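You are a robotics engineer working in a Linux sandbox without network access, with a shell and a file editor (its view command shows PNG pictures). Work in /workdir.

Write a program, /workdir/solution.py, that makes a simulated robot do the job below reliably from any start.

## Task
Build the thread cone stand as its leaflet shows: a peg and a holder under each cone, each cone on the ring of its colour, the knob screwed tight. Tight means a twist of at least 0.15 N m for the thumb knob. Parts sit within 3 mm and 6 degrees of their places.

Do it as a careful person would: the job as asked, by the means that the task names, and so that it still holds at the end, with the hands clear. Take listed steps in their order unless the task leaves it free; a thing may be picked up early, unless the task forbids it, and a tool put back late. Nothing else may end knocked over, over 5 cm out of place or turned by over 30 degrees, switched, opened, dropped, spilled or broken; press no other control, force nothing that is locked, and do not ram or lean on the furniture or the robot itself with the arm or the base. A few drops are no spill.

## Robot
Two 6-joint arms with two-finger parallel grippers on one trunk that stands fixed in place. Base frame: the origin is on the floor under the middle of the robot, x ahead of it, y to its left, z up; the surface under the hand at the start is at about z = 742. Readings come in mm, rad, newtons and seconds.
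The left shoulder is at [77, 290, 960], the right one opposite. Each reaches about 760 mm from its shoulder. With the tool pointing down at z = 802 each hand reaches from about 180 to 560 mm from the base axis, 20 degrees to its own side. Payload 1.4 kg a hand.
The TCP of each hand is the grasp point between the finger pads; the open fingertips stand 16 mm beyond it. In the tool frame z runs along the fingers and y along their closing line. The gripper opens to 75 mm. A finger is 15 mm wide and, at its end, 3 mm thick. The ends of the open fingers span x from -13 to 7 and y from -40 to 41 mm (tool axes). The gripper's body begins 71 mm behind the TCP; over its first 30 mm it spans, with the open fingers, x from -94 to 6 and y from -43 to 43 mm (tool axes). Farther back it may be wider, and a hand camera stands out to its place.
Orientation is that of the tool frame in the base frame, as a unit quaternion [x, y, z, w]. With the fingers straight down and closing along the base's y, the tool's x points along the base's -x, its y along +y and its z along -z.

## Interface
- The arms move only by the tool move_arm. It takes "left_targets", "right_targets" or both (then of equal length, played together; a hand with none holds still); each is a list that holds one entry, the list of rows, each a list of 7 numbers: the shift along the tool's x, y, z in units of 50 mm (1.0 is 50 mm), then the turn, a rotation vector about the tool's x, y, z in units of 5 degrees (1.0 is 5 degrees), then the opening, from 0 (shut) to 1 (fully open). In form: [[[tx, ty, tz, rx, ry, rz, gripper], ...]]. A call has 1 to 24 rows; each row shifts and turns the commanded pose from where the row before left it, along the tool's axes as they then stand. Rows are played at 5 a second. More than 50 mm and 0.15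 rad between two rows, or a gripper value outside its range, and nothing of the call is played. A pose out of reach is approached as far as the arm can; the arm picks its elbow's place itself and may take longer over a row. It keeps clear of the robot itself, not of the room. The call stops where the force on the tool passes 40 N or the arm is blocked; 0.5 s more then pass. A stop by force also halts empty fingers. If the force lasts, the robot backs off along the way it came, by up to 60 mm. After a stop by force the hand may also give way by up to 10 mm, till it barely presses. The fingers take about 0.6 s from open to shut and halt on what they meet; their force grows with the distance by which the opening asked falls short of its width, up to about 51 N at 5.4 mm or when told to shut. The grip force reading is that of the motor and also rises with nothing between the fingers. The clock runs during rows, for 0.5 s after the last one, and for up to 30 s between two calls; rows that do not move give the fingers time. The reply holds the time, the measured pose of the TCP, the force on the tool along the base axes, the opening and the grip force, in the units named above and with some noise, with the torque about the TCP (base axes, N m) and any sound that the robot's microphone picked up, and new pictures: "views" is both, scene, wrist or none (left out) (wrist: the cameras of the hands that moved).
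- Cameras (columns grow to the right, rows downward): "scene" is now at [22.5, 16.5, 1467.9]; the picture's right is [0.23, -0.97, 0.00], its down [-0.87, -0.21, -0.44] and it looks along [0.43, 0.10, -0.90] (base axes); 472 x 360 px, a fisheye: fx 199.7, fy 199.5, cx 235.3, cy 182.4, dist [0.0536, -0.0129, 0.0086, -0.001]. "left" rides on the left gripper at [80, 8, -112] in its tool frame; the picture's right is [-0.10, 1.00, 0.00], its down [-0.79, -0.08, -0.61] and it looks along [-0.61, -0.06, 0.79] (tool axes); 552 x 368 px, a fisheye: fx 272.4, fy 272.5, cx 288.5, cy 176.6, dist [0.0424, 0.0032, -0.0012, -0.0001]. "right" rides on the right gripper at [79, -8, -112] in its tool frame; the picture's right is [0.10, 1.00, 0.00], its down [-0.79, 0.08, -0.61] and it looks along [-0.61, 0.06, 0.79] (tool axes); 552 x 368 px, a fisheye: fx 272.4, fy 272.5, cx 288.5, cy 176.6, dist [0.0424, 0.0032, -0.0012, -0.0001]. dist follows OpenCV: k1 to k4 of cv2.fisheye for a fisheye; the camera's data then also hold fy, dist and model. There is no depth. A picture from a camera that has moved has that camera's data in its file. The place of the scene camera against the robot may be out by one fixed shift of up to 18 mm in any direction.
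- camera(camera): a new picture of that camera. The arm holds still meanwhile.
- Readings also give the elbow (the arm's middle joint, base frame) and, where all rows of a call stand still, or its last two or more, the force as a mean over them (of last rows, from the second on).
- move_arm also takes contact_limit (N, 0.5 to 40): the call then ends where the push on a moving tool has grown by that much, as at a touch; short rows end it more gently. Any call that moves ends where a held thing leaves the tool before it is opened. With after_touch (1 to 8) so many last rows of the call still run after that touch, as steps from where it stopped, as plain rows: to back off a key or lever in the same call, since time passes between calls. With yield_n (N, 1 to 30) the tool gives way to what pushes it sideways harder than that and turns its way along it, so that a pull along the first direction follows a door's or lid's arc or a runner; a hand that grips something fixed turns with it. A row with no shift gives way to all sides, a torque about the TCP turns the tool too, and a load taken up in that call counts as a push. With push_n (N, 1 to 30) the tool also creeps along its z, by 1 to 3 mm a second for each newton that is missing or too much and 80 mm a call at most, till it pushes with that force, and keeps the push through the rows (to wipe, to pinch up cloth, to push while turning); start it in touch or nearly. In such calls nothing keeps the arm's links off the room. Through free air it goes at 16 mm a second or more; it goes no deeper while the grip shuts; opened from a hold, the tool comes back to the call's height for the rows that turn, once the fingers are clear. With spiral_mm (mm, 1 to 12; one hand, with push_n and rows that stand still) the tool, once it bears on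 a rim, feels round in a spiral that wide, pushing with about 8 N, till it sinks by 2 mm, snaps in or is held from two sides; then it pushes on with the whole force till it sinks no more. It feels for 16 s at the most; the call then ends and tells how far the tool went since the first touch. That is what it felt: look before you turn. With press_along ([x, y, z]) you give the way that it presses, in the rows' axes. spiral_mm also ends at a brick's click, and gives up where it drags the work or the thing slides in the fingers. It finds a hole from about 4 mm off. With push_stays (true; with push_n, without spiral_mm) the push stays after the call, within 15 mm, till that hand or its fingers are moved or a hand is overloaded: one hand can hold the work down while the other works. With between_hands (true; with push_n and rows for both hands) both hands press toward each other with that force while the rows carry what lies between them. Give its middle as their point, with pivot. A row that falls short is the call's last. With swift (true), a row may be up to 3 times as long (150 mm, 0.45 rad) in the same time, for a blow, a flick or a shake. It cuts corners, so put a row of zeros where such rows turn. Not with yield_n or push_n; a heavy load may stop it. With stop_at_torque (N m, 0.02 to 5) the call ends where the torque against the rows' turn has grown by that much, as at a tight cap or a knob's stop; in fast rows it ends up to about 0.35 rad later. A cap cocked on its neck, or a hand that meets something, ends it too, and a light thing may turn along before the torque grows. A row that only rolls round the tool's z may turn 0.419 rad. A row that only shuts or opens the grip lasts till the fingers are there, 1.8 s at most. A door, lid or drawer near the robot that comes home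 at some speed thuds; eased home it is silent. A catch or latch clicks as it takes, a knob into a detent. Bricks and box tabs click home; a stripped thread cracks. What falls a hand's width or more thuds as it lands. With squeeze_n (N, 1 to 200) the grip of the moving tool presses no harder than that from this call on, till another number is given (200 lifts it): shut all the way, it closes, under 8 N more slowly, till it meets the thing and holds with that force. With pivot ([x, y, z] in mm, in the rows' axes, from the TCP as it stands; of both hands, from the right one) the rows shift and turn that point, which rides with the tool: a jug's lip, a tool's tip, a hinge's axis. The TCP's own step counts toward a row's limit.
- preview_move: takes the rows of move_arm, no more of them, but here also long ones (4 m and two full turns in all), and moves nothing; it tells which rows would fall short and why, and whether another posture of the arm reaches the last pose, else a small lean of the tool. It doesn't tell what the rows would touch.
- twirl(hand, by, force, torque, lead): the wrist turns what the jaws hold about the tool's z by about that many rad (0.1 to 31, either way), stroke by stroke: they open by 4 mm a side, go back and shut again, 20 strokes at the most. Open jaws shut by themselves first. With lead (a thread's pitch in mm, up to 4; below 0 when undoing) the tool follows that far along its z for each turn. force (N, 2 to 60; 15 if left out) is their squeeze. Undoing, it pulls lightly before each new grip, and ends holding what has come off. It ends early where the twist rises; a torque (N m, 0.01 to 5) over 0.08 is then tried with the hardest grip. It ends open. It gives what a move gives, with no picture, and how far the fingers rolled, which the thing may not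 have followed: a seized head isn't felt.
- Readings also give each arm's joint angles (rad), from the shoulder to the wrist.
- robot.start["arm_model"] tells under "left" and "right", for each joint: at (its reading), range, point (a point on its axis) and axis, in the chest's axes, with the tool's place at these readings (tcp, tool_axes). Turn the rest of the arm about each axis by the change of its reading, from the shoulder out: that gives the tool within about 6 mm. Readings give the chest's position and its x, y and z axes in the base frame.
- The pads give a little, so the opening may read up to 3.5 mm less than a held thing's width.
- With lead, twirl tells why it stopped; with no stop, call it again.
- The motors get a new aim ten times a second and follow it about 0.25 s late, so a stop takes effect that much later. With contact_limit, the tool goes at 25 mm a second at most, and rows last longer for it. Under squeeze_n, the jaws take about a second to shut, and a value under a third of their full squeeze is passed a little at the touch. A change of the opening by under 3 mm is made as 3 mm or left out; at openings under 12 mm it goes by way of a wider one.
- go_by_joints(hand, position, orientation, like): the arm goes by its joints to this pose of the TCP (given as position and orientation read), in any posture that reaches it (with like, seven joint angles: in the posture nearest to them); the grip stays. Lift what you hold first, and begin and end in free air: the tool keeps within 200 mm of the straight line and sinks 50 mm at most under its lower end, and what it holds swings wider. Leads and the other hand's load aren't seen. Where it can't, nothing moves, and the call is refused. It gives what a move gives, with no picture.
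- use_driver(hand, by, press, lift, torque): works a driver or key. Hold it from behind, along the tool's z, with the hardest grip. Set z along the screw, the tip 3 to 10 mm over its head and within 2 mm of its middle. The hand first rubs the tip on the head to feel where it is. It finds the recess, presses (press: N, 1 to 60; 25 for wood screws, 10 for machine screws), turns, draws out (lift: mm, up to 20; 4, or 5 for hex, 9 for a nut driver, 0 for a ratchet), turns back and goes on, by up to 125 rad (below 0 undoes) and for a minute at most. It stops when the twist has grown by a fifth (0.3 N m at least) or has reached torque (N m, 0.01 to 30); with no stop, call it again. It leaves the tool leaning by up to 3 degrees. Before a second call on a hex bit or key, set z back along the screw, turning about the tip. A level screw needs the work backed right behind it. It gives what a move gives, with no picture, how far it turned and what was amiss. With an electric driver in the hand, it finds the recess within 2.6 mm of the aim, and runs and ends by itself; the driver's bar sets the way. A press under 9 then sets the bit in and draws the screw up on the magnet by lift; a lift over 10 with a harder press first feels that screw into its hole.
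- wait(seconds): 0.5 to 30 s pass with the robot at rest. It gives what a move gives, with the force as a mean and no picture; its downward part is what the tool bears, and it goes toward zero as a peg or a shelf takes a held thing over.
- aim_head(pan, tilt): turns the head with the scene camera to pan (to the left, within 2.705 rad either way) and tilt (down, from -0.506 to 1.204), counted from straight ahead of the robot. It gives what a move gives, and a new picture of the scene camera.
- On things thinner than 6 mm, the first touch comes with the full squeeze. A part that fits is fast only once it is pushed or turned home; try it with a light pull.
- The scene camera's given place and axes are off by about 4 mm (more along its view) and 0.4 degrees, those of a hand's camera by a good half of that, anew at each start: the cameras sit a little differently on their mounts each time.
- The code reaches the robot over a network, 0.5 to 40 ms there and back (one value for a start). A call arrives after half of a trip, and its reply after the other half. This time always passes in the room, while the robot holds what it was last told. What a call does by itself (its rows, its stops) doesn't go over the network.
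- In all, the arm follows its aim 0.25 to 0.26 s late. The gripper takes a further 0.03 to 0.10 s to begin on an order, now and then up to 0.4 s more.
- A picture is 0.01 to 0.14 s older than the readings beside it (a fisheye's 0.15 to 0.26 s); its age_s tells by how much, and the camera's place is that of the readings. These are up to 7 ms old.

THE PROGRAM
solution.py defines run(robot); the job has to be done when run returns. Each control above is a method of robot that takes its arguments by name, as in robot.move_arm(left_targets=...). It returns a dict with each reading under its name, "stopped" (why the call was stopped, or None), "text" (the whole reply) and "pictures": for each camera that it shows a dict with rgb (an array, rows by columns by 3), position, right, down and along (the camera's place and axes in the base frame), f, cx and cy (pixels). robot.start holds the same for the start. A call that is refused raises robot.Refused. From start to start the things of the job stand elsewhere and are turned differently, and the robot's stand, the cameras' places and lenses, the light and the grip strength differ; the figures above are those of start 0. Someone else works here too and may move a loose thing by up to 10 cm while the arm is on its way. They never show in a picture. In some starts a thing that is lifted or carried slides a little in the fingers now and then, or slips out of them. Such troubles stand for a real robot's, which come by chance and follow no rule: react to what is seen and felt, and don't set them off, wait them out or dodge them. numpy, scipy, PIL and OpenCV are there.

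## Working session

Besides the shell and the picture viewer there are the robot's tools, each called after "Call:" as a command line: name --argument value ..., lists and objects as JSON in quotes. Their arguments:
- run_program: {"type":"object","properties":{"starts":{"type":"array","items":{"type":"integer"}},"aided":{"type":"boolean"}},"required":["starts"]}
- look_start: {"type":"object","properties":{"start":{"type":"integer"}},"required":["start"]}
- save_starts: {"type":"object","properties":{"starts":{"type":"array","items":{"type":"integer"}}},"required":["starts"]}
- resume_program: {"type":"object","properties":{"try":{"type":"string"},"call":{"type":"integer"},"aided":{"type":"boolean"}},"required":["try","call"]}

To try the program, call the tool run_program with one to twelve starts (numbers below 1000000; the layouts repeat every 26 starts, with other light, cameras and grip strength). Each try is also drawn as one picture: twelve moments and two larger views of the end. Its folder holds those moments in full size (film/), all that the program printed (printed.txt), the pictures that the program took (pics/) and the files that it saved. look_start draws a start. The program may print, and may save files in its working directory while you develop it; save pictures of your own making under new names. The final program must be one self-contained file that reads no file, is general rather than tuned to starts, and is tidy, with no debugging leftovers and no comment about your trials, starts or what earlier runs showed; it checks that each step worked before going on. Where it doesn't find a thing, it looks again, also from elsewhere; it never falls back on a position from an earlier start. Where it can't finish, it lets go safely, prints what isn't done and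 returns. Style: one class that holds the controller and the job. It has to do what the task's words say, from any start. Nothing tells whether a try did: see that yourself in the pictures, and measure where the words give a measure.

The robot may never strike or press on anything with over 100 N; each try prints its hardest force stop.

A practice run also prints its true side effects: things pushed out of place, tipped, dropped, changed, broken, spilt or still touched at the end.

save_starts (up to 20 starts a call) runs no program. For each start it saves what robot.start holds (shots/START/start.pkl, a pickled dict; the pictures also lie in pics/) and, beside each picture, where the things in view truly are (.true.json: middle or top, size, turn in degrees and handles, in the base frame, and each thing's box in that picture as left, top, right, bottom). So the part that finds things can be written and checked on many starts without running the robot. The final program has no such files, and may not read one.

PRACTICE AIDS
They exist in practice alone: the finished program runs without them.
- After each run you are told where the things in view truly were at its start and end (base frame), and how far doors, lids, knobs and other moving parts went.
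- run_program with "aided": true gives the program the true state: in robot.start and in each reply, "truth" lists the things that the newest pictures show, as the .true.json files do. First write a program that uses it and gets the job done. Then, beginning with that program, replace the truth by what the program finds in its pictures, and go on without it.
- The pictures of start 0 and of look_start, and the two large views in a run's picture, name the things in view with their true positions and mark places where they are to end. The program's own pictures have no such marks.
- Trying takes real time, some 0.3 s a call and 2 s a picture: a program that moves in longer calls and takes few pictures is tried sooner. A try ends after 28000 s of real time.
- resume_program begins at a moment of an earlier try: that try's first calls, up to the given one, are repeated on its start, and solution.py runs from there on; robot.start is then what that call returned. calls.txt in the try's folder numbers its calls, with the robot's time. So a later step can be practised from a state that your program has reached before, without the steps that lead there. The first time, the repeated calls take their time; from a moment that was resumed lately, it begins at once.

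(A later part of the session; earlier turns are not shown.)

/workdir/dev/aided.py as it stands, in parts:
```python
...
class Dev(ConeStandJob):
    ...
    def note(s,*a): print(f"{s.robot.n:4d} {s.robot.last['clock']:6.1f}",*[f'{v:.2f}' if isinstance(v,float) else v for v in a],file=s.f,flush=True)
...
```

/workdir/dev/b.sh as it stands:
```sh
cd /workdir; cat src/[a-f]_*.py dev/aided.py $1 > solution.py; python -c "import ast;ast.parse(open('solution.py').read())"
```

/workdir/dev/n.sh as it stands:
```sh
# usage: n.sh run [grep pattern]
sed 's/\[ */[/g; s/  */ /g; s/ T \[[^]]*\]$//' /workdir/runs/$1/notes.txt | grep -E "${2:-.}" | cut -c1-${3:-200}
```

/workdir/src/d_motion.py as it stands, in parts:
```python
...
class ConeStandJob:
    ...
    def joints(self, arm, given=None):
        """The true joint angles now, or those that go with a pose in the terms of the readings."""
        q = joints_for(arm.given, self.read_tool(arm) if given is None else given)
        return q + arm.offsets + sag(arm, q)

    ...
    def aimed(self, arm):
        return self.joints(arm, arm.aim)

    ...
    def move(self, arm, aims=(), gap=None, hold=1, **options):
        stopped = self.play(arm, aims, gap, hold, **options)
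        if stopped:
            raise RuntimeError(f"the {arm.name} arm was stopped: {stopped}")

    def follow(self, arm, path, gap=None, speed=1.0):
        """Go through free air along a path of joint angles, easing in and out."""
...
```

```bash
cd /workdir; sh dev/n.sh 024_start11 . 170 | grep -v SEARCH | head -120
```

```text
 3 8.9 stations 550 [7.4 8.6 7.6 6.4 7.4 7.1 6.6]
 5 15.2 cal left 0.91
 7 18.9 cal left 0.96
 9 21.8 cal left 0.90
 11 25.8 cal left 0.91
 13 29.4 cal left 0.97
 15 32.4 cal left 0.96
 17 35.6 cal left 0.94
 17 35.6 calibrated 7 0.68 [0.1 0. -0. 0.2 0.4 2.4] [11.2 -6.8 3.5]
 17 35.6 stations 588 [7.4 7.4 6.5 7.4 8.3 7.1 7.5]
 20 45.7 cal right 0.93
 22 49.1 cal right 0.87
 24 51.9 cal right 0.80
 26 54.0 cal right 0.85
 28 59.0 cal right 0.83
 30 61.6 cal right 0.95
 32 64.5 cal right 0.93
 32 64.5 calibrated 7 0.80 [0. 0.2 -0.1 -0.4 0.6 -1.2] [6.1 -8.5 4.7]
 53 104.6 REPORT co1 co1 co1 co1 ma2 pe3 pe2 pe2 pe2 cr2 ho0 ho1 ho2 ho4 kn2
 53 104.6 RELAY holder left [208.1 -34.5 742. ] [355. 175. 742.] 52.15
 55 128.8 inspect [-3.1 0.1 -0.1] 0.93 0.69 err [-2.6 0.3 -0.1] tilt 0.0/0
 58 134.1 gripped [-0.5 0.8 1.1] 41.80 53.70
 60 136.1 hold [1.9 -0. -2. ] [0. 0.3 -0. ] 0.81 0.54 err [-1.9 0.6 0.7] tilt 0.7/1 -> [-0.1 0.3 -1.4] tilt 0.9/1 gap 41.80
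 66 147.0 MARK peg
 66 147.0 ===== peg left 0.00 43.82 [489.9 341.2 748. ] blue
 68 150.0 inspect [-1.9 -1. -0. ] 0.95 0.86 err [0.5 0.7 0.5] tilt 0.0/0
 72 156.1 gripped [-0.1 -0.7 -1. ] 8.90 53.70
 74 158.1 hold [-0.1 0.1 -0.3] [-0. -1.3 0. ] 0.86 0.44 err [1.5 0.2 0.1] tilt 0.3/0 -> [1.7 0.7 -0.2] tilt 1.2/0 gap 8.90
 74 158.1 bring peg 32.89 [-0.8 0.6 0. ]
 76 162.6 base 0.83 [-0.2 -0.4 -0.4] [-0. -0.2 0. ]
 76 162.6 hold [0.2 0.1 -0.2] [-0.1 0.3 -0. ] 0.79 0.42 err [0. 0.3 -0.4] tilt 0.3/1 -> [0.1 0.3 -0.6] tilt 0.2/1 gap 8.90
 80 169.4 hover [-5.1 0. 8.7] rot [-8.5 -10. -0. ] F [0.6, -0.1, 0.7]
 81 171.2 touch [-2.2 -0.3 -1.8] rot [-7.9 -9.6 0. ] F [0.1, 0.3, 2.5]
 82 173.1 drag [-5.3 0.6 -0.1] rot [-8.6 -10.4 -0. ] F [4.8, -3.8, 2.8]
 83 175.1 upright [-1. -0.2 -3.3] rot [-0.3 -0. 0.3] F [1.8, -1.1, 4.3]
 84 176.4 push 4 [-0.4 0.1] [0.8 -1.3 15.1] rot [-0.2 -0.2 0.3] F [-1.2, 0.7, 3.7]
 85 177.8 push 4 [-0.6 0.5] [0.4 -1. 14. ] rot [-0.1 -0.1 0.2] F [-1.4, 0.6, 4.0]
 86 179.2 push 4 [-0.7 0.8] [1.1 -0.9 14.2] rot [-0.2 -0.2 0.2] F [1.3, -0.5, 4.7]
 86 179.2 MISSED
 88 180.9 base 0.82 [-2.2 -1. 16. ] [3.1 -3.5 0.1]
 88 180.9 hold [0.3 -0. -0.2] [-0.1 -0.3 -0. ] 0.71 0.39 err [1.2 1. -17. ] tilt 1.2/2 -> [1.5 0.7 -17.2] tilt 1.0/2 gap 8.90
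 93 188.5 hover [-6.9 0.1 6.3] rot [-8.3 -9.9 0.1] F [-0.3, -0.9, -4.1]
 94 190.3 touch [-3. -4.6 -7.3] rot [-7.4 -10. 0.3] F [0.1, -0.7, -2.8]
 95 192.2 drag [29.2 -9.2 -18. ] rot [-3.5 -6.6 0.3] F [1.9, -1.4, -3.5]
 96 194.2 upright [-11.8 -5.6 -10.7] rot [-0.8 -2. -0. ] F [1.3, 0.6, -0.4]
 97 195.5 push 4 [-3. 0.9] [-18.6 11.2 5.8] rot [1.9 3.5 0.3] F [0.3, 0.6, 0.6]
 98 197.3 push 4 [2.7 -2.6] [53.6 -37.7 8.2] rot [-6.6 -9.7 -0.1] F [-0.2, -0.7, 0.1]
 99 199.0 push 4 [-3. 3.] [-24. 30.5 6.8] rot [6.1 5. -0.2] F [-0.2, -0.1, 1.6]
 100 200.8 push 6 [3. -3.] [59.5 -41.6 7. ] rot [-7.4 -10.4 0. ] F [-1.8, 1.3, -0.6]
 101 202.6 push 11 [-3. 3.] [-13.4 20.4 5. ] rot [3.9 2.7 -0. ] F [0.7, -1.8, 6.4]
 102 204.3 push 16 [1. -3.] [14. -4.5 -0.7] rot [-0.9 -2.3 -0. ] F [-0.1, 0.8, 10.2]
 103 205.9 push 21 [-3. -1.7] [19.7 -8.3 2.3] rot [-1.8 -3.6 -0.7] F [6.0, -1.1, 18.4]
 104 207.2 push 26 [-3. 0.7] [18.7 -9.9 2.7] rot [-1.8 -3.4 -0.6] F [3.0, -1.9, 21.8]
 105 208.6 push 30 [-3. 3.] [20.1 -8.6 3.9] rot [-1.9 -3.8 0.1] F [3.4, -3.7, 25.5]
 106 210.0 push 30 [-3. 3.] [20. -8.2 3.7] rot [-1.7 -3.9 0.1] F [3.7, -3.9, 24.4]
 107 211.3 push 18 [-3. 3.] [20.4 -8.4 0.6] rot [-1.5 -3.8 -0. ] F [1.2, -1.7, 12.2]
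 108 212.7 push 6 [-3. 3.] [-27.8 33.5 -4.6] rot [6.2 5.4 -0.1] F [-2.7, 2.7, -0.2]
 112 216.7 base 0.81 [2. 2.2 -15.3] [0.1 -0.2 -0.2]
 112 216.7 VERIFY peg [-0.7 -0.2 -12.5] 0.24 0.80 true [-13.4 -20.9 -24.5] tilt 90 base [361.0, 5.0, 753.0] -100.0
 112 216.7 MARK peg
 112 216.7 ===== peg left 50.00 34.01 [482.9 191.1 748. ] green
 114 223.2 inspect [-0.9 2.3 -0.1] 0.84 0.49 err [1.6 3.5 0.1] tilt 0.0/0
 119 230.1 gripped [0.3 -0.1 0.5] 8.90 54.40
 121 232.1 hold [0.4 0.4 -0.4] [0.1 0.1 -0. ] 0.50 0.20 err [0.9 4.6 0.2] tilt 0.4/0 -> [1.3 4.2 -0.2] tilt 0.3/0 gap 8.90
 121 232.1 bring peg 32.65 [0.8 -0.6 0. ]
 123 236.6 NO BASE 0.00
 123 236.6 hold [0.6 -0.1 1.5] [-0. -1.7 -0. ] 0.86 0.69 err [-2.3 2.8 -1. ] tilt 0.3/0 -> [-1.3 1.8 0.6] tilt 1.9/0 gap 8.90
 126 242.0 hover [-2.8 0.7 5.9] rot [8.1 9.6 0.2] F [-0.7, -0.2, 0.6]
 127 243.7 touch [-1.8 0. 3.2] rot [7.8 9. -0.4] F [2.4, -2.4, 6.0]
 128 245.7 drag [-2.3 0.3 -2.9] rot [8.5 10. -0.5] F [-2.8, 2.6, 4.0]
 129 247.6 upright [3.3 -1.9 -0.8] rot [-0.4 0.1 -0.5] F [-0.1, 0.1, 5.9]
 130 249.0 push 4 [-0.6 1.2] [3. -4. 17.4] rot [-0.8 -0.6 -0.4] F [0.5, -0.6, 5.3]
 131 250.3 push 4 [-1.4 2.4] [4.5 -4.9 18.4] rot [-1.1 -0.8 -0.3] F [1.1, -2.6, 7.4]
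 132 251.7 push 4 [-2.8 3. ] [3.6 -5.9 18.9] rot [-1.1 -0.9 -0.5] F [2.3, -2.3, 5.3]
 132 251.7 MISSED
 134 254.0 base 0.25 [-12.2 12.1 3.5] [-0.7 -0.1 -1.3]
 134 254.0 hold [0.2 -0. -1.4] [-0. 0.1 -0. ] 0.82 0.66 err [-0.6 0.9 -1.2] tilt 3.9/6 -> [-0.6 0.8 -2.6] tilt 4.0/6 gap 8.90
 136 258.3 hover [-4. -0.9 10.3] rot [7.9 9.6 0.1] F [-1.0, 1.2, -3.2]
 137 260.1 touch [-3.5 0.6 -5.2] rot [8.4 9.8 -0.3] F [0.3, -0.1, -2.9]
 138 262.0 drag [-6.9 2.7 -6.8] rot [9.3 10.5 -0.2] F [-2.7, 2.9, -0.3]
 139 264.0 upright [-1. -1.4 -4.9] rot [0.5 0.7 -0.5] F [2.4, -1.8, -1.0]
 140 265.3 push 4 [0.3 0.4] [-0.2 1.6 12.7] rot [0.5 0.4 -0.5] F [-1.8, 1.2, 4.9]
 141 266.7 push 4 [0.2 0. ] [-0.5 1.1 12.4] rot [0.5 0.1 -0.5] F [-1.2, 1.2, 5.8]
 142 268.0 push 4 [0.3 -0.1] [-0.7 1.5 12.3] rot [0.8 0.2 -0.5] F [-2.0, 1.3, 3.7]
 142 268.0 MISSED
 144 269.8 NO BASE 0.19
 144 269.8 hold [1.3 -0.1 2.6] [0. -3.4 -0. ] 0.82 0.66 err [-10.7 9.7 -4.8] tilt 3.2/2 -> [-8.6 7.6 -2.3] tilt 0.3/2 gap 8.90
 149 277.6 hover [-2.5 -0.3 7.2] rot [7.8 9.1 -0.2] F [0.1, 0.7, -3.6]
 150 279.3 touch [2.1 -1.3 -2.1] rot [7.1 9.1 0.2] F [-0.4, -0.4, -2.9]
 151 281.2 drag [12.1 -0.3 -3. ] rot [6.3 8.1 0.4] F [-3.0, 2.8, -5.3]
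 152 283.2 upright [15.7 -3. 1. ] rot [-2.6 -1.5 0.1] F [2.6, -3.2, -2.9]
 153 284.8 push 4 [-3. 3.] [10.3 -12.2 22.4] rot [-2.4 -1.7 -0. ] F [3.6, -4.0, 0.0]
 154 286.1 push 4 [-3. 3.] [3.7 -5.6 21.6] rot [-1.2 -0.6 0.1] F [3.0, -3.2, 0.4]
 155 287.4 push 4 [-3. 3.] [3.7 -5.5 21.6] rot [-1.1 -0.7 0.1] F [2.9, -2.5, 0.4]
 155 287.4 MISSED
 157 289.4 NO BASE 0.18
 157 289.4 hold [-0.1 0. -1.3] [-0. 0.5 0. ] 0.82 0.68 err [-10.7 8.7 -1.3] tilt 3.2/5 -> [-11. 9. -2.6] tilt 3.7/5 gap 8.90
 161 295.7 hover [-4.1 -1.3 5. ] rot [8.1 10. -0.1] F [-1.0, 0.6, -0.1]
 162 297.5 touch [-4.8 -0.5 -0.6] rot [8.1 9.7 -0.1] F [0.8, -0.6, 4.1]
 163 299.4 drag [13. -1.1 -2. ] rot [6.3 8.3 0.1] F [-1.3, -0.1, 1.3]
 164 301.4 upright [13.3 -2.3 0.9] rot [-2.1 -1.4 -0.1] F [2.0, -3.0, 4.4]
 165 302.7 push 4 [-2.4 3. ] [6.1 -7.1 20.8] rot [-1.4 -1. -0.2] F [2.4, -2.3, 6.2]
 166 304.1 push 4 [-3. 3.] [4.3 -6.3 20.8] rot [-1. -0.9 -0.2] F [1.1, -1.5, 6.8]
 167 305.4 push 4 [-3. 3.] [4.1 -6.2 20.8] rot [-1. -0.9 -0.2] F [2.1, -1.7, 7.1]
 167 305.4 MISSED
 169 307.8 NO BASE 0.12
 169 307.8 hold [-0.2 -0. -1. ] [0.1 0.3 -0. ] 0.84 0.69 err [-13.4 9. -3.3] tilt 0.4/1 -> [-13.7 9.3 -4.3] tilt 0.7/1 gap 8.90
 173 314.4 hover [-4. -0.6 6.3] rot [8.2 9.7 -0. ] F [0.9, -0.1, 0.5]
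 174 316.1 touch [-5.5 -0.2 -1.5] rot [8.1 9.8 -0.2] F [0.2, 0.0, 4.5]
 175 318.1 drag [12.2 1.1 -3.4] rot [6.6 7.7 0.3] F [-1.2, -0.4, 2.2]
 176 320.1 upright [12.5 -1.9 -0.4] rot [-2.3 -1.5 -0.1] F [2.7, -2.1, 3.7]
 177 321.4 push 4 [-3. 1.8] [9.4 -8.4 19.3] rot [-1.6 -1.8 0.1] F [3.1, -2.1, 6.4]
 178 322.8 push 4 [-3. 3.] [4.8 -4.1 19.8] rot [-1. -1.1 0.1] F [2.0, -2.1, 7.9]
 179 324.1 push 4 [-3. 3.] [4.9 -4. 19.7] rot [-1. -1.1 0.1] F [1.6, -2.1, 8.0]
 179 324.1 MISSED
 181 326.5 NO BASE 0.12
 181 326.5 hold [0.1 -0. -0.2] [0. -0.1 -0. ] 0.85 0.69 err [-13. 9. -4.1] tilt 0.6/1 -> [-12.9 8.9 -4.3] tilt 0.5/1 gap 8.90
 184 332.1 hover [-3.8 0.5 6.7] rot [8.1 9.7 -0. ] F [-0.1, 0.1, 0.1]
 185 333.9 touch [-5.3 0.5 -2.3] rot [8.4 10. 0.1] F [-1.3, -0.5, 6.6]
 186 335.8 drag [12. -0.1 -3.4] rot [6.7 8.3 0.2] F [-0.7, 0.9, 0.7]
```

View /workdir/runs/024_start31/film.png

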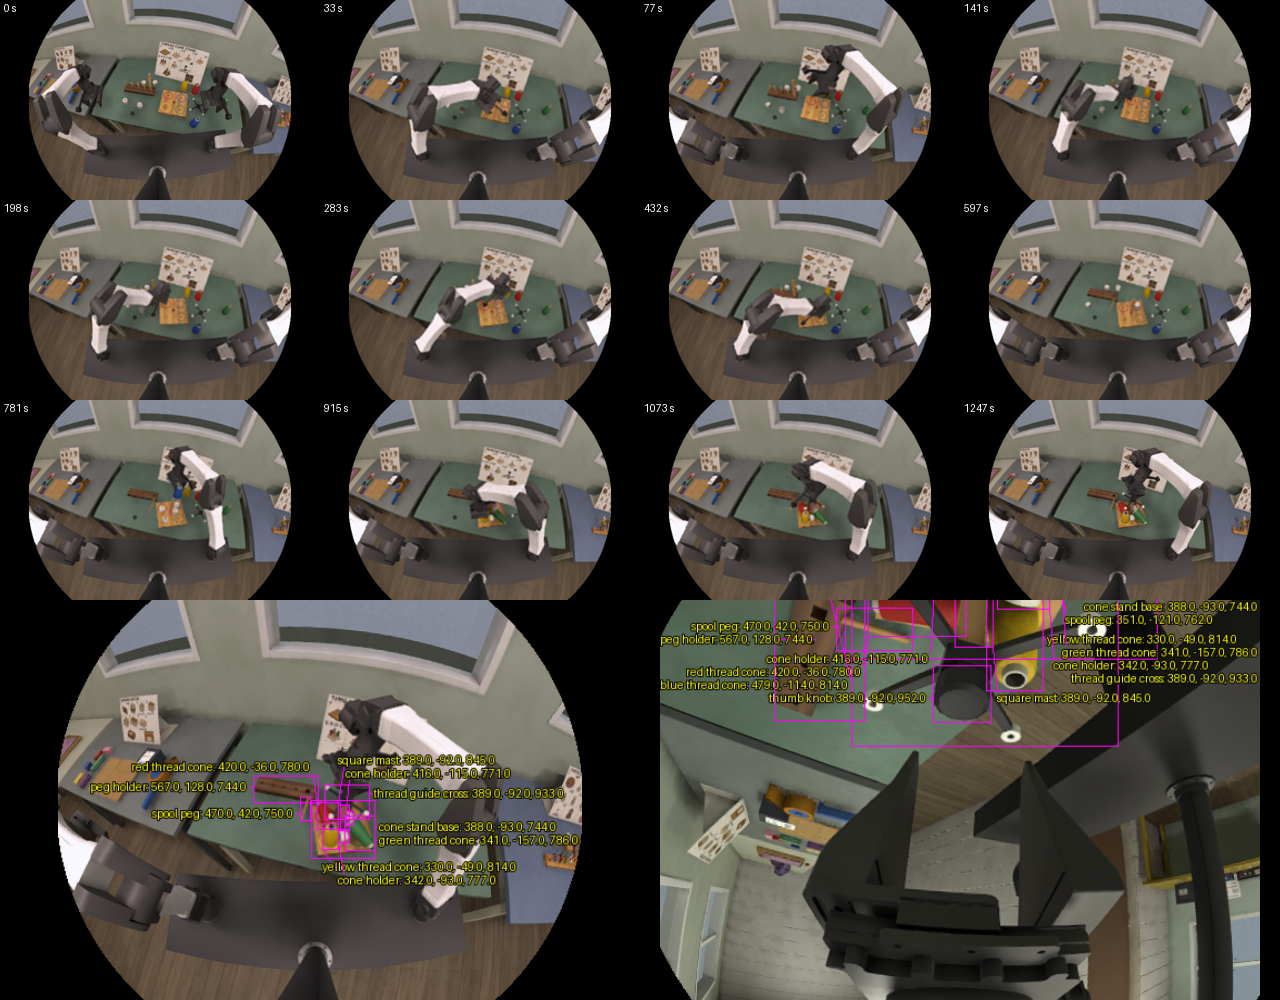

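```bash
cd /workdir && sh dev/n.sh 024_start30 '=====|inspect|base |BASE|drag|upright|MISSED|VERIFY|TROUBLE|onto|slid|TEXT' 150 | grep -v SEARCH | cut -d' ' -f2,4- | head -90
```

```text
54 ===== peg left 30.00 41.03 [425.2 309.6 748. ] green
57 inspect [0.6 -0.4 -0. ] 0.91 0.72 err [1.6 -2.6 0.5] tilt 0.0/0
64 base 0.20 [-0.3 0.8 0.5] [-0.1 0.2 -1. ]
69 drag [-4.2 1.7 -0.1] rot [-8.2 -10.6 -0.6] F [2.0, -1.4, 4.1]
70 upright [8.1 -0.7 -4.5] rot [1.1 0.7 -0.2] F [-3.6, 2.6, 5.4]
73 MISSED
75 base 0.35 [-4.4 2.8 6.9] [-1.3 -1.3 1. ]
82 drag [-1.8 2.3 -8.6] rot [-7.7 -10.1 -0.3] F [3.6, -3.3, -1.5]
83 upright [6.6 0.1 -12.4] rot [1. 0.6 -0.2] F [-3.7, 3.4, 0.5]
99 base 0.25 [-5.1 8.8 -6.7] [-0.2 0. 1.4]
99 VERIFY peg [0.2 0.2 -1.3] 0.89 0.88 true [-0.2 0.3 0.5] tilt 0 base [421.0, -22.0, 751.0] -82.0
99 ===== peg left -20.00 25.65 [436.8 211.6 748. ] blue
101 inspect [0.3 0.4 -0.1] 0.95 0.83 err [1. 0.4 -0.3] tilt 0.0/0
108 base 0.63 [-0.7 -2.1 0.6] [-0. 0.3 0.2]
115 drag [2.7 0.3 -6.4] rot [9.9 -7.3 0.3] F [1.0, 2.6, 2.1]
116 upright [3.6 0.4 -5.2] rot [0.4 0.2 -0.2] F [-3.0, 0.0, 2.8]
119 MISSED
121 base 0.61 [-2.6 2.4 12.7] [3.4 -1. 1.7]
127 drag [-6. -8.5 -13.8] rot [12.2 -6.7 -0. ] F [2.6, 1.0, -3.9]
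128 upright [-5.7 -8.7 -16.8] rot [3.3 0.2 -0.6] F [-10.3, 1.6, -2.9]
144 base 0.66 [-5.5 4.4 -12.3] [-0.1 0.2 3.1]
144 VERIFY peg [-0.2 0.4 1.4] 0.72 0.86 true [0.6 0.9 0.5] tilt 2 base [413.0, -17.0, 751.0] -77.0
144 ===== peg left 10.00 45.75 [418.7 359.3 748. ] yellow
146 inspect [-1.1 2.1 -0. ] 0.94 0.87 err [2.8 1.2 -1.3] tilt 0.0/0
153 base 0.47 [-0.9 -1.1 -1.3] [-0.1 -0. -0.2]
158 drag [9.1 0. -4.1] rot [-9.5 5.7 0.5] F [-2.8, -0.4, 3.1]
159 upright [9.4 0.8 -4. ] rot [0.9 -0.3 0.1] F [-1.2, 2.7, 2.5]
175 base 0.48 [-6.9 11.2 0.4] [-0.1 -0. -5. ]
175 VERIFY peg [-0.3 0.2 -0.9] 0.78 0.88 true [1.4 1.1 0.5] tilt 3 base [406.0, -7.0, 751.0] -82.0
175 ===== peg left 10.00 45.69 [429.9 260.4 748. ] red
177 inspect [0.5 2.1 -0. ] 0.94 0.87 err [2.4 0.9 -0.4] tilt 0.0/0
184 base 0.70 [0.6 -1.2 -0.2] [0. -0.1 -0.1]
191 drag [-1.5 2.3 -6.5] rot [7.8 10.1 0.3] F [-2.0, 1.6, 4.4]
192 upright [5.4 -0.4 -7.1] rot [-0.9 -0.1 -0. ] F [0.7, -1.9, 3.4]
208 base 0.72 [1. 1.1 0. ] [-0.1 -0.1 0.2]
208 VERIFY peg [0. 0.2 -4.8] 0.90 0.86 true [-0.9 -1.2 0.5] tilt 3 base [406.0, -7.0, 751.0] -82.0
208 ===== mast left 20.00 43.89 [443.5 162.1 748. ] None
210 inspect [-0.7 1.3 -0.2] 0.92 0.92 err [-0.9 0.8 -0.8] tilt 0.0/0
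218 base 0.46 [-2.5 -1.4 -0.3] [-0.1 0.2 -0.3]
222 drag [3.5 -1.6 -7.6] rot [6.4 1.6 0.1] F [0.0, 2.4, 0.9]
223 upright [8.8 2.3 -13.5] rot [-0.2 -0.6 -0.1] F [1.6, -2.5, 1.8]
236 base 0.43 [0.7 0.9 -0.4] [-0.1 0.2 0.3]
236 VERIFY mast [0.2 -0. -2.3] 0.83 0.92 true [0. 0. 0.] tilt 0 base [406.0, -7.0, 751.0] -82.0
236 ===== holder right -20.00 32.56 [363.2 142.1 742. ] green
241 inspect [0.2 1.3 -0.2] 0.78 1.00 err [1. 1.4 -0.1] tilt 0.0/0
252 base 0.55 [1.8 0.9 0.8] [0. -0. -0.1]
252 onto [0. 0. 0.] 0.00 0.00 err [-0.3 -0.3 -0.5] tilt 0.0/0 -> [-0.3 -0.3 -0.5] tilt 0.0/0
257 drag [-2.3 0.4 -11.1] rot [-13.5 -1.5 0.2] F [1.9, 2.3, 3.0]
258 upright [-2.7 2.3 -19.3] rot [-1.8 0.5 0.2] F [-1.5, 0.6, 1.1]
262 slid [-0.4 0.6 -3.3] rot [-0.7 -0.1 0.3] F [4.2, 1.2, 1.2]
271 base 0.55 [-0.3 0.3 0.1] [-0.1 -0.2 0.1]
271 VERIFY holder [-0.5 -0.6 -1.9] 0.88 0.88 true [0.6 -0.8 0. ] tilt 0 base [406.0, -7.0, 751.0] -82.0
271 ===== holder left 20.00 21.71 [288.3 5.8 742. ] blue
275 inspect [0.2 0.5 0.2] 0.70 0.46 err [-0.2 0.1 -0.6] tilt 0.0/0
283 base 0.26 [0.9 0.5 -0.3] [-0.1 -0.2 0.2]
283 onto [0.8 -1.4 -0. ] 0.87 0.77 err [-0.8 0.7 -0.5] tilt 0.0/2 -> [-0.4 0. -0.5] tilt 0.9/2
287 drag [-6.1 1.8 -7. ] rot [-5. 13.3 -0.3] F [0.7, 1.0, 3.0]
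288 upright [-4.1 2. -23.5] rot [0. 2.1 -0.1] F [2.6, -2.0, -0.7]
292 slid [-0.1 0.7 1.2] rot [-0.3 0.3 -0.2] F [0.7, -0.7, -1.2]
301 base 0.28 [0.4 -0.2 0.5] [0. -0.5 -0.1]
301 VERIFY holder [0.1 0.3 -1.1] 0.92 0.93 true [-0.3 -0.2 0. ] tilt 0 base [406.0, -7.0, 751.0] -82.0
301 ===== holder right 40.00 40.71 [319. 267. 742.] yellow
305 inspect [-0.2 -0.4 0.1] 0.00 1.00 err [19.2 -87.8 -1. ] tilt 0.0/0
305 TROUBLE the holder is no longer where it was
326 ===== holder left 40.00 33.27 [300.7 353.6 742. ] yellow
328 inspect [1.4 1.7 -0.1] 0.95 1.00 err [2.5 0.9 -1.2] tilt 0.0/0
335 base 0.53 [-0.3 0.4 -0.8] [-0.1 0. -0.1]
335 onto [-0.1 -2.6 -0.2] 0.82 0.83 err [-0.3 1.3 -0.5] tilt 0.0/2 -> [-0.3 -0.1 -0.7] tilt 1.5/2
339 drag [-3.5 -4.9 -7.4] rot [6.2 -11.4 0.1] F [-1.8, 5.2, 1.4]
340 upright [3.3 -4.5 -22.5] rot [1.2 1. 0.1] F [0.4, 0.5, 0.0]
344 slid [-0.4 0.9 0.5] rot [-0.3 0. 0.1] F [1.6, -4.6, 1.9]
353 base 0.57 [0.2 -0.2 0.6] [-0.1 -0. 0. ]
353 VERIFY holder [0.1 0.3 -0.6] 0.87 0.92 true [0.3 0.2 0. ] tilt 0 base [406.0, -7.0, 751.0] -82.0
353 ===== holder left 40.00 40.35 [573.4 437.9 742. ] red
356 inspect [1.5 1.1 0.4] 0.95 1.00 err [2.9 -0.5 -0.5] tilt 0.0/0
364 base 0.62 [-1.8 -1.8 -1.5] [0.2 0.2 -0.2]
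364 onto [-2.8 2.1 -0.6] 0.73 0.86 err [1.3 -0.7 -0.5] tilt 0.0/2 -> [-0.2 0.4 -1.1] tilt 2.1/2
368 drag [-2.2 0.5 -0.8] rot [-7.9 -10.6 -0. ] F [-1.7, 0.4, 3.5]
369 upright [-5.4 -0.4 2.3] rot [-1.2 -1.6 0. ] F [-1.3, 0.2, 7.1]
372 MISSED
374 base 0.64 [1. 1.1 -0.1] [0.2 0.2 0.1]
374 onto [-2.1 1.5 -0.4] 0.75 0.88 err [0.3 0.3 0.5] tilt 0.0/0 -> [-0.7 1.1 0.1] tilt 1.5/0
378 drag [-1.2 0.3 -0.8] rot [-7.9 -10.3 -0.1] F [-1.3, 1.6, 2.1]
379 upright [-3.3 0.5 2.3] rot [-1.1 -1.2 -0.1] F [-2.5, 1.2, 6.3]
382 MISSED
384 base 0.64 [-0.4 -0.3 0. ] [0.2 0.3 -0.1]
384 onto [-0.6 1. -0.1] 0.77 0.88 err [-0.7 0.2 0.5] tilt 0.0/1 -> [-1. 0.8 0.4] tilt 0.7/1
389 drag [-0.4 -0.7 -1.1] rot [-7.6 -10.7 0.2] F [-2.5, 1.4, 4.6]
390 upright [-3. -0.2 2.3] rot [-0.7 -1.6 0.2] F [-1.8, 0.7, 5.8]
393 MISSED
```

```bash
cd /workdir && awk '/===== cross/{p=1} p' runs/024_start31/notes.txt | sed 's/\[ */[/g; s/  */ /g' | cut -d' ' -f2,4- | cut -c1-150 | head -120
```

```text
569 ===== cross right 10.00 43.67 [408.1 -316.9 742. ] None
571 inspect [-1.2 -0.9 0.6] 0.86 0.88 err [0.7 -1.1 1. ] tilt 0.0/0
574 gripped [-0.3 -0.1 -1.1] 27.30 52.10
576 hold [0.6 0.1 0.1] [-0.1 -0.2 0.1] 0.85 0.73 err [0.6 -0.9 1. ] tilt 0.9/1 -> [1.1 -1.1 1.1] tilt 0.7/1 gap 27.30
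576 bring cross 31.36 [1. 0.1 -0. ]
578 NO BASE 0.13
578 hold [0.1 0. -0.1] [0. 0. 0.] 0.81 0.73 err [-0.8 0.3 0.7] tilt 0.1/0 -> [-0.8 0.3 0.6] tilt 0.1/0 gap 27.30
578 onto [-1.3 0.4 -0. ] 0.81 0.94 err [1. 0. 0.] tilt 0.0/0 -> [0.3 0.4 -0. ] tilt 0.3/0
581 hover [1.8 0.6 3.3] rot [-1.4 7.5 0.2] F [2.2, 3.1, 0.7] T [0.02, 0.01, -0.05]
582 touch [1.5 -0.6 -6.6] rot [-1.5 7. 0.2] F [1.0, 0.6, -0.6] T [0.02, 0.04, -0.03]
583 drag [-0.2 -2. -7.1] rot [-1.4 7.3 -0.1] F [2.1, 0.5, 0.3] T [0.04, -0.14, 0.01]
584 upright [-3.4 -3.6 -15.1] rot [-0.7 1.7 0.2] F [1.8, 0.8, 0.0] T [-0.01, 0.04, 0.01]
585 push 4 [0.9 1.5] [4.3 3.9 3.1] rot [1.3 -1.4 0.3] F [1.9, -0.5, 6.0] T [-0.13, 0.08, 0.0]
586 push 4 [-0.6 0.1] [-1.6 -0.3 2.1] rot [0.5 -0.3 -0. ] F [2.0, 0.9, 5.7] T [-0.05, -0.04, -0.02]
587 push 4 [0.1 0.3] [0.2 -0.5 2. ] rot [0.5 -0.8 -0.1] F [1.2, 0.9, 5.4] T [-0.09, 0.02, 0.01]
588 push 6 [0. 0.3] [0.1 -0.5 2.1] rot [0.3 -0.4 -0.1] F [-1.1, -0.7, 4.5] T [-0.01, -0.02, 0.03]
589 push 10 [0. 0.5] [0.8 -0. 3.2] rot [0.4 -0.5 -0.1] F [0.8, 1.0, 10.8] T [-0.1, -0.03, 0.01]
590 push 10 [-0.2 0.5] [0.9 0.3 3.1] rot [0.4 -0.6 0.2] F [-0.4, -0.3, 8.7] T [-0.08, -0.1, -0.01]
591 push 6 [-0.5 0.4] [0.4 0.2 2.3] rot [0.3 -0.2 0.1] F [0.7, 0.1, 4.6] T [-0.04, -0.07, -0.04]
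592 push 2 [-0.7 0.4] [-2.2 0.2 1.4] rot [0.3 0.2 0.1] F [0.8, 0.1, 1.9] T [-0.03, -0.08, 0.0]
596 NO BASE 0.11
596 VERIFY cross [-0.8 0.1 0.4] 0.77 0.83 true [0.9 -1.1 0. ] tilt 0 base [389.0, -93.0, 744.0] -172.0
596 MARK knob
596 ===== knob right 20.00 41.63 [365.7 187. 742. ] None
598 inspect [-4.2 -2. -0.5] 0.95 1.00 err [-1.2 -1.9 -0.5] tilt 0.0/0
603 gripped [-0.7 0.1 -1.5] 28.90 51.30
605 hold [3.2 0.2 -0.7] [0. 5.7 0. ] 0.86 0.70 err [-1.6 -2.6 0.2] tilt 0.6/1 -> [-0.1 -0.1 -0.5] tilt 6.3/1 gap 28.90
605 bring knob 28.91 [-0.4 0.9 0. ]
607 NO BASE 0.00
607 hold [1.4 0.1 -0.1] [0. 3.5 0. ] 0.88 0.71 err [-0. 0.6 -0.7] tilt 0.4/6 -> [-0.7 1.7 -1. ] tilt 3.5/6 gap 28.90
607 onto [-0.3 -0.1 0.5] 0.78 0.89 err [1. -1. -0.] tilt 0.0/0 -> [0.7 -1.1 0.5] tilt 0.1/0
610 hover [0.2 0.2 15.1] rot [-0. 0.2 0.3] F [0.3, -0.7, -0.6] T [-0.03, -0.02, -0.03]
611 touch [1.2 -2.6 7.4] rot [-0.5 0. -0.2] F [0.5, -0.8, 2.2] T [-0.05, -0.04, 0.03]
612 stir [3.1 -4.9 7.3] rot [-1.2 -0.4 -0.2] F [-1.4, -0.3, 3.0] T [-0.03, 0.02, 0.0]
613 stir [5.2 -8.9 6.4] rot [-1.6 -0.6 -0.6] F [2.5, 0.9, 4.2] T [-0.06, 0.09, 0.03]
614 stir [3.6 -5.7 6.2] rot [-1.1 -0.5 -0.4] F [-1.2, -0.2, 3.1] T [-0.01, 0.04, -0.02]
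615 stir [3.7 -4.9 6.3] rot [-1.1 -0.4 -0.1] F [-1.9, -0.3, 2.7] T [-0.07, -0.03, -0.03]
615 stroke [0. -165.]
616 turned [-0.8 3.2 5.7] rot [1.3 0.7 -0.2] F [4.5, 3.8, 5.2] T [0.04, 0.07, -0.02]
622 KNOB [1. 0. 5.5] -46.00 0 -172.00
624 turned [0.5 0.5 1.7] rot [0.5 0.2 0.1] F [-0.8, -1.1, 1.8] T [-0.02, -0.08, 0.01]
630 KNOB [0. -1. 5.5] 149.00 0 -174.00
632 turned [0.4 0.9 2.3] rot [0.3 0.6 0. ] F [-2.9, -4.2, -0.2] T [0.04, -0.05, 0.04]
638 KNOB [0. -1. 4.5] -16.00 0 -173.00
640 turned [1.4 2.1 2.8] rot [0.1 0.1 -0.2] F [3.0, 2.5, 4.0] T [0.02, -0.07, -0.04]
646 KNOB [-1. -1. 4.5] 179.00 0 -173.00
648 turned [1.3 2.1 2.6] rot [0.4 0.5 -0. ] F [3.1, 2.5, 4.9] T [0.01, -0.01, 0.04]
655 KNOB [0. 0. 3.5] 14.00 0 -173.00
657 turned [0.3 1.7 3.9] rot [0.2 0.6 -0.2] F [-2.6, -1.0, 0.5] T [0.04, -0.1, 0.01]
663 KNOB [1. -1. 3.5] -151.00 0 -173.00
665 turned [0.3 2.8 3.1] rot [0.4 0.3 0. ] F [3.2, 0.9, 2.6] T [0.01, -0.02, 0.03]
672 KNOB [1. -1. 2.5] 44.00 0 -173.00
674 turned [-0.3 1.4 1.6] rot [0.1 0.9 0. ] F [-1.0, -2.1, 2.7] T [0.1, -0.06, 0.03]
680 KNOB [1. -1. 2.5] -121.00 0 -174.00
682 turned [1.4 2.5 2.9] rot [0. 0.4 0.1] F [-1.0, -1.0, 3.6] T [0.07, -0.07, 0.01]
688 KNOB [0. -1. 2.5] 74.00 0 -173.00
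690 turned [0.3 1.6 2.9] rot [0. 0.7 -0.1] F [-2.0, -1.8, 2.1] T [0.06, -0.06, 0.04]
697 KNOB [0. 0. 1.5] -92.00 0 -174.00
699 turned [-1. 1.4 2.7] rot [-0.1 1.4 0.1] F [-1.3, -0.9, 1.5] T [0.06, -0.09, 0.02]
705 KNOB [0. 0. 1.5] 104.00 0 -174.00
707 turned [1.4 3. 3.3] rot [-0.3 0.9 0.2] F [-1.0, -1.8, 1.7] T [0.09, -0.1, 0.01]
713 KNOB [0. 0. 0.5] -61.00 0 -175.00
715 turned [-0.5 3.8 3.4] rot [0.1 1.3 0. ] F [1.4, 0.6, 3.6] T [0.1, -0.06, 0.05]
722 KNOB [0. 0. 0.5] 134.00 0 -175.00
724 turned [-3.1 4.5 -0. ] rot [-0.3 2.2 1. ] F [-3.6, -5.3, 1.9] T [0.17, 0.03, 0.23]
730 KNOB [0. -1. 0.5] 89.00 0 -175.00
732 tighten [-0.6 0.1 1. ] rot [0.6 -0.5 2.1] F [1.6, 0.2, 4.1] T [-0.04, 0.08, 0.43]
736 NO BASE 0.00
736 VERIFY knob [-0.4 -0.1 -0.6] 0.70 1.00 true [-1.1 -0.9 0.5] tilt 0 base [388.0, -93.0, 744.0] -172.0
```

```bash
cd /workdir && ls -l --time-style=full-iso runs/024_*/notes.txt solution.py | cut -c30-; sh dev/n.sh 024_start30 . 150 | cut -d' ' -f2,4- | awk '$1>=153 && $1<=236' | grep -vE "=====|MARK|inspect|gripped"; sh dev/n.sh 024_start31 '=====|base |BASE|drag|upright|MISSED|VERIFY|TROUBLE' 150 | cut -d' ' -f2,4- | head -42
```

```text
0 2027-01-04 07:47:02.153265273 +0000 runs/024_start11/notes.txt
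8 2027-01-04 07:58:52.058023597 +0000 runs/024_start30/notes.txt
0 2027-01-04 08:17:24.969352415 +0000 runs/024_start31/notes.txt
0 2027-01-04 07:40:10.491565845 +0000 solution.py
153 base 0.47 [-0.9 -1.1 -1.3] [-0.1 -0. -0.2]
153 hold [-0.3 0.1 -1.5] [-0.1 -0.7 0. ] 0.54 0.51 err [0. 0.3 -3.7] tilt 0.2/4 -> [0.1 0.2 -5.2] tilt 0.5/4 gap 8.70
156 hover [-4.8 -1.2 7.8] rot [-11.1 6.3 0.2] F [-2.0, 1.1, -0.2]
157 touch [-3.6 3.1 -3.6] rot [-10. 6.7 0.1] F [-6.5, 6.5, 2.5]
158 drag [9.1 0. -4.1] rot [-9.5 5.7 0.5] F [-2.8, -0.4, 3.1]
159 upright [9.4 0.8 -4. ] rot [0.9 -0.3 0.1] F [-1.2, 2.7, 2.5]
160 push 4 [-1.5 -2.9] [-4.9 -6.6 13.2] rot [-1.2 1.1 -0.1] F [-1.7, 4.6, 3.1]
161 push 4 [-0.1 -0.9] [-4.3 -7.8 9. ] rot [-1.6 0.8 -0.3] F [0.7, -0.1, 3.3]
162 push 4 [1.2 1.4] [-2.9 -8. 9.6] rot [-1.5 0.5 -0.4] F [-1.4, -1.8, 6.4]
163 push 6 [0.9 2.4] [-3. -8.5 10.1] rot [-1.6 0.6 -0.4] F [-1.1, -3.5, 5.5]
164 push 11 [1.8 3. ] [3.4 0.7 -3.3] rot [0.5 -0.4 -0.6] F [-3.8, 2.1, 7.7]
165 push 16 [0.7 3. ] [5.3 -1.1 0.1] rot [-0.2 -1.2 -0.3] F [-1.8, -1.0, 16.1]
166 push 21 [-0.9 3. ] [6. -1.8 0.3] rot [-0.3 -1.3 -0.5] F [0.7, -2.9, 21.3]
167 push 26 [-2.6 3. ] [7.3 -3.7 0.2] rot [-0.3 -1.5 -0.6] F [1.3, -2.2, 24.3]
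168 push 30 [-3. 3.] [7.6 -5.1 -14. ] rot [-0.2 -1.3 -0.9] F [3.5, -3.8, 24.8]
169 push 30 [-3. 3.] [8.2 -5.7 -22.1] rot [-0.4 -1.4 -0.9] F [3.4, -4.2, 25.6]
170 push 18 [-3. 3.] [7.7 -5.4 -22.6] rot [-0.6 -1.2 -0.7] F [3.1, -2.5, 13.9]
171 push 6 [-3. 3.] [-10.8 14. -26.4] rot [2.8 2. -0.6] F [7.9, -8.7, 0.8]
175 base 0.48 [-6.9 11.2 0.4] [-0.1 -0. -5. ]
175 VERIFY peg [-0.3 0.2 -0.9] 0.78 0.88 true [1.4 1.1 0.5] tilt 3 base [406.0, -7.0, 751.0] -82.0
182 hold [-0.4 0. -2.8] [-0.2 -4. -0. ] 0.80 0.51 err [1.6 -0. -0.8] tilt 1.0/1 -> [2.8 -0.3 -3.5] tilt 2.9/1 gap 8.70
182 bring peg 32.84 [0.8 -0.6 0. ]
184 base 0.70 [0.6 -1.2 -0.2] [0. -0.1 -0.1]
184 hold [0.2 0.1 -0.2] [0. -0.2 0. ] 0.82 0.47 err [0.2 0.6 -3.8] tilt 0.3/3 -> [0.5 0.5 -4. ] tilt 0.4/3 gap 8.70
189 hover [-4.2 0.3 5.6] rot [7.4 10.1 0. ] F [0.7, -0.2, -0.1]
190 touch [-1.4 0. -3.8] rot [7.2 9.8 0.1] F [0.7, -1.2, 3.0]
191 drag [-1.5 2.3 -6.5] rot [7.8 10.1 0.3] F [-2.0, 1.6, 4.4]
192 upright [5.4 -0.4 -7.1] rot [-0.9 -0.1 -0. ] F [0.7, -1.9, 3.4]
193 push 4 [-1.6 1. ] [4.9 -4.8 11.9] rot [-1.2 -0.3 -0. ] F [5.0, -1.7, 7.1]
194 push 4 [-3. 2.3] [-4.8 2.9 10.5] rot [-0.2 1.1 -0.1] F [2.2, -1.6, 4.7]
195 push 4 [-1.6 1. ] [-6.8 4.4 10.2] rot [0.2 1.3 -0.1] F [0.4, -0.2, 6.2]
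196 push 6 [2.1 -1.6] [-6.8 6.6 9.1] rot [0.9 1.4 -0.1] F [-2.4, 2.7, 7.2]
197 push 11 [3. -3.] [3.9 -3. 8.4] rot [-0.5 -0.7 0.2] F [-2.1, 2.2, 10.9]
198 push 16 [1.8 -2.1] [6.5 -5.6 7.9] rot [-1. -1.3 0.2] F [-1.6, 0.8, 14.3]
199 push 21 [-0.2 -0.3] [10.4 -9.4 9.5] rot [-1.8 -2.1 0.1] F [1.8, 0.1, 21.5]
200 push 26 [-3. 2.5] [-1.2 -0.9 -4.5] rot [-0. 0.2 0.1] F [5.3, -4.7, 18.8]
201 push 30 [-2.6 2.9] [-3.1 1.7 -18.9] rot [0.4 0.6 0. ] F [4.2, -3.9, 23.7]
202 push 30 [-1.7 2.4] [-4.3 3.8 -21. ] rot [0.6 0.8 -0.1] F [2.6, -3.2, 24.8]
203 push 18 [-0.4 1.2] [-5. 5.1 -23.1] rot [0.8 0.9 -0. ] F [1.2, -2.1, 13.5]
204 push 6 [1.1 -0.5] [-8.8 9.5 -26.2] rot [1.5 1.6 0.2] F [-2.2, 0.5, 0.1]
208 base 0.72 [1. 1.1 0. ] [-0.1 -0.1 0.2]
208 VERIFY peg [0. 0.2 -4.8] 0.90 0.86 true [-0.9 -1.2 0.5] tilt 3 base [406.0, -7.0, 751.0] -82.0
216 hold [1.3 0.1 -0.7] [-0.4 -0. 0.1] 0.67 0.87 err [-1. 1.2 -0.9] tilt 0.7/1 -> [0.4 1.2 -1.7] tilt 0.5/1 gap 17.10
216 bring mast 31.50 [0.2 -1. 0. ]
218 base 0.46 [-2.5 -1.4 -0.3] [-0.1 0.2 -0.3]
218 hold [0.8 0. 0.1] [0. 0.2 -0.1] 0.70 0.87 err [0. -0.6 -1.2] tilt 0.4/0 -> [0.2 -1.2 -1.1] tilt 0.6/0 gap 17.10
220 hover [-5.9 -0. 3.2] rot [7.3 1.3 0. ] F [1.6, -1.1, 0.2]
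221 touch [-4.5 0.8 -0.4] rot [6.7 0.8 0.2] F [2.7, -2.6, 4.8]
222 drag [3.5 -1.6 -7.6] rot [6.4 1.6 0.1] F [0.0, 2.4, 0.9]
223 upright [8.8 2.3 -13.5] rot [-0.2 -0.6 -0.1] F [1.6, -2.5, 1.8]
224 push 4 [-0.8 3. ] [3.1 1.8 1.8] rot [0.4 -0.8 0. ] F [3.0, -4.5, 5.4]
225 push 4 [-1.2 2.7] [3.6 2. 2.2] rot [0.3 -0.8 0.1] F [3.4, -4.2, 7.6]
226 push 4 [-1.7 2.3] [3.9 2.5 2.3] rot [0.5 -1. 0.2] F [2.4, -3.0, 6.0]
227 push 6 [-0.4 -0.5] [0.9 4. 1.2] rot [1. -0.5 0.1] F [-1.6, 2.2, 4.1]
228 push 11 [-0.2 -1. ] [1.6 2.2 3. ] rot [0.5 -0.5 -0.1] F [0.1, 0.4, 10.0]
229 push 15 [-0.3 -1.3] [2.7 0.7 4.4] rot [0. -0.7 0.1] F [0.6, 1.4, 16.0]
230 push 15 [-0.7 -1.5] [3.3 1.1 4.2] rot [0.3 -0.6 0.1] F [0.5, 2.1, 14.5]
231 push 9 [-1.3 -1.7] [3.2 2.5 2.6] rot [0.4 -0.7 0.2] F [5.8, -1.1, 9.0]
232 push 3 [-1.9 -2.2] [1.5 5. 0.2] rot [0.8 -0.3 0.2] F [0.5, 3.1, -1.2]
236 base 0.43 [0.7 0.9 -0.4] [-0.1 0.2 0.3]
236 VERIFY mast [0.2 -0. -2.3] 0.83 0.92 true [0. 0. 0.] tilt 0 base [406.0, -7.0, 751.0] -82.0
3 SEARCH base False [437. -124.2 755. ] 1.00 0.94 1.00
53 ===== peg left 40.00 39.41 [599.8 247.1 748. ] red
64 base 0.54 [-0.3 0. 0. ] [0.2 0.1 -0. ]
69 drag [-1.7 -1.3 1.8] rot [-8.7 -9.1 0.1] F [1.9, -0.9, 5.6]
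70 upright [5.1 -0. -2.2] rot [0.5 0.6 0. ] F [-2.1, 2.7, 6.8]
73 MISSED
75 base 0.68 [-4.2 5.9 1.7] [-0.2 -0. 3.6]
82 drag [-7.2 -3.3 2.1] rot [-8.9 -10.6 0.5] F [2.5, -2.7, 0.0]
83 upright [-0.3 -3.2 -2.2] rot [0.2 -0.7 0.5] F [-2.7, 3.6, 1.7]
86 MISSED
88 base 0.66 [-6.9 9.1 0.9] [0.1 -0.1 5.5]
95 drag [-4.9 -2.9 0.9] rot [-9.4 -9.9 0.2] F [2.4, -2.1, 2.1]
96 upright [1. -1.8 -2.5] rot [-0.4 0. 0.3] F [-2.5, 2.5, 2.5]
99 MISSED
101 base 0.66 [-8.5 9.5 -0.7] [-0.2 -0.2 5.9]
107 drag [-6.4 -1.8 3.6] rot [-9.6 -10.3 0.4] F [-2.5, 1.3, 2.1]
108 upright [-1.8 -2.2 -0.8] rot [-0.4 -0.6 0.4] F [-2.5, 1.6, 2.1]
111 MISSED
113 base 0.66 [-8.3 8.8 0.2] [0.1 -0.1 5.7]
120 drag [7. 2.5 -0.3] rot [-8.1 -8.2 -0.3] F [-1.3, 0.9, 7.7]
121 upright [5.6 3.1 -0.2] rot [0.4 0.6 -0.3] F [-2.4, 2.5, 6.4]
124 MISSED
126 base 0.57 [-0.9 4.1 -1.9] [0.1 -0.1 1.4]
130 drag [15.9 6.4 -10.8] rot [-7.2 -6.4 -1. ] F [-1.8, 0.3, 5.4]
131 upright [22.2 6.4 -6.8] rot [2.1 3.4 -0.6] F [-3.5, 2.3, 7.4]
145 base 0.84 [-0.2 -0.6 0.6] [-0. -0.1 0. ]
145 VERIFY peg [-0.1 -0.1 -3.3] 0.12 0.55 true [-4.1 -9.8 -24.5] tilt 90 base [398.0, -104.0, 744.0] -172.0
145 ===== peg left 50.00 25.61 [565.1 100.7 748. ] blue
157 base 0.38 [-3.6 -1.8 -0.9] [-0. 0.2 -0.4]
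164 drag [4.3 -0.2 -3.9] rot [9.2 6.8 0.3] F [-1.4, 1.7, 2.2]
165 upright [-0.8 1.5 1. ] rot [-0.8 -1.6 0.1] F [2.9, -1.6, 2.4]
168 MISSED
170 base 0.34 [-5.4 7.7 0.2] [-0. 0.2 0.4]
177 drag [11.5 -3.6 0. ] rot [8.1 6.9 -0.2] F [-2.0, 1.3, -3.4]
178 upright [1. -1.6 7. ] rot [-1.3 -1.5 -0.1] F [5.5, -6.4, -2.7]
181 MISSED
183 base 0.41 [3.6 -8.8 -0.5] [-0. 0.2 -1.8]
189 drag [12.7 0.7 1.8] rot [7.8 6. 0.2] F [8.4, -7.7, 2.6]
190 upright [0.8 0.5 2.6] rot [-1.3 -1.6 -0. ] F [2.3, -2.9, 3.5]
193 MISSED
195 base 0.33 [-6.8 8.3 0.3] [-0. 0.2 0.6]
202 drag [13.9 -2.5 -3. ] rot [7.7 6.3 -0.6] F [-5.6, 5.5, 0.9]
```

```bash
cd /workdir && cat > dev/m5.py <<'E'
def main(job):
    np.set_printoptions(precision=1)
    for arm in job.arms:
        q0=job.joints(arm)-[0,0.1,0,0,0,0]; job.follow(arm,[q0]); 
        def show(tag): job.note(arm.name,tag,'aim',1e3*(job.aimed(arm)-q0),'q',1e3*(job.joints(arm)-q0),'F',job.reading[arm.name+'_ft_force'])
        show('start')
        for a in (20,40,30,20,10,0,-20,-40,-30,-20,-10,0):
            job.move(arm,[q0+a*1e-3*np.array([1,1,-1,1,1,1])]); show('step')
        job.move(arm,hold=10); show('wait')
        for pre in (40,-40):
          for rep in (1,2):
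            job.move(arm,[q0+pre*1e-3*np.array([1,1,-1,1,1,1])]); 
            job.move(arm,[q0+(-1)**k*a*1e-3*np.array([1,1,-1,1,1,1]) for k,a in enumerate(np.linspace(20,0,9)) for _ in range(rep)]); show(f'dither {pre} {rep}')
E
sh dev/b.sh dev/m5.py
```

```text
(no output)
```

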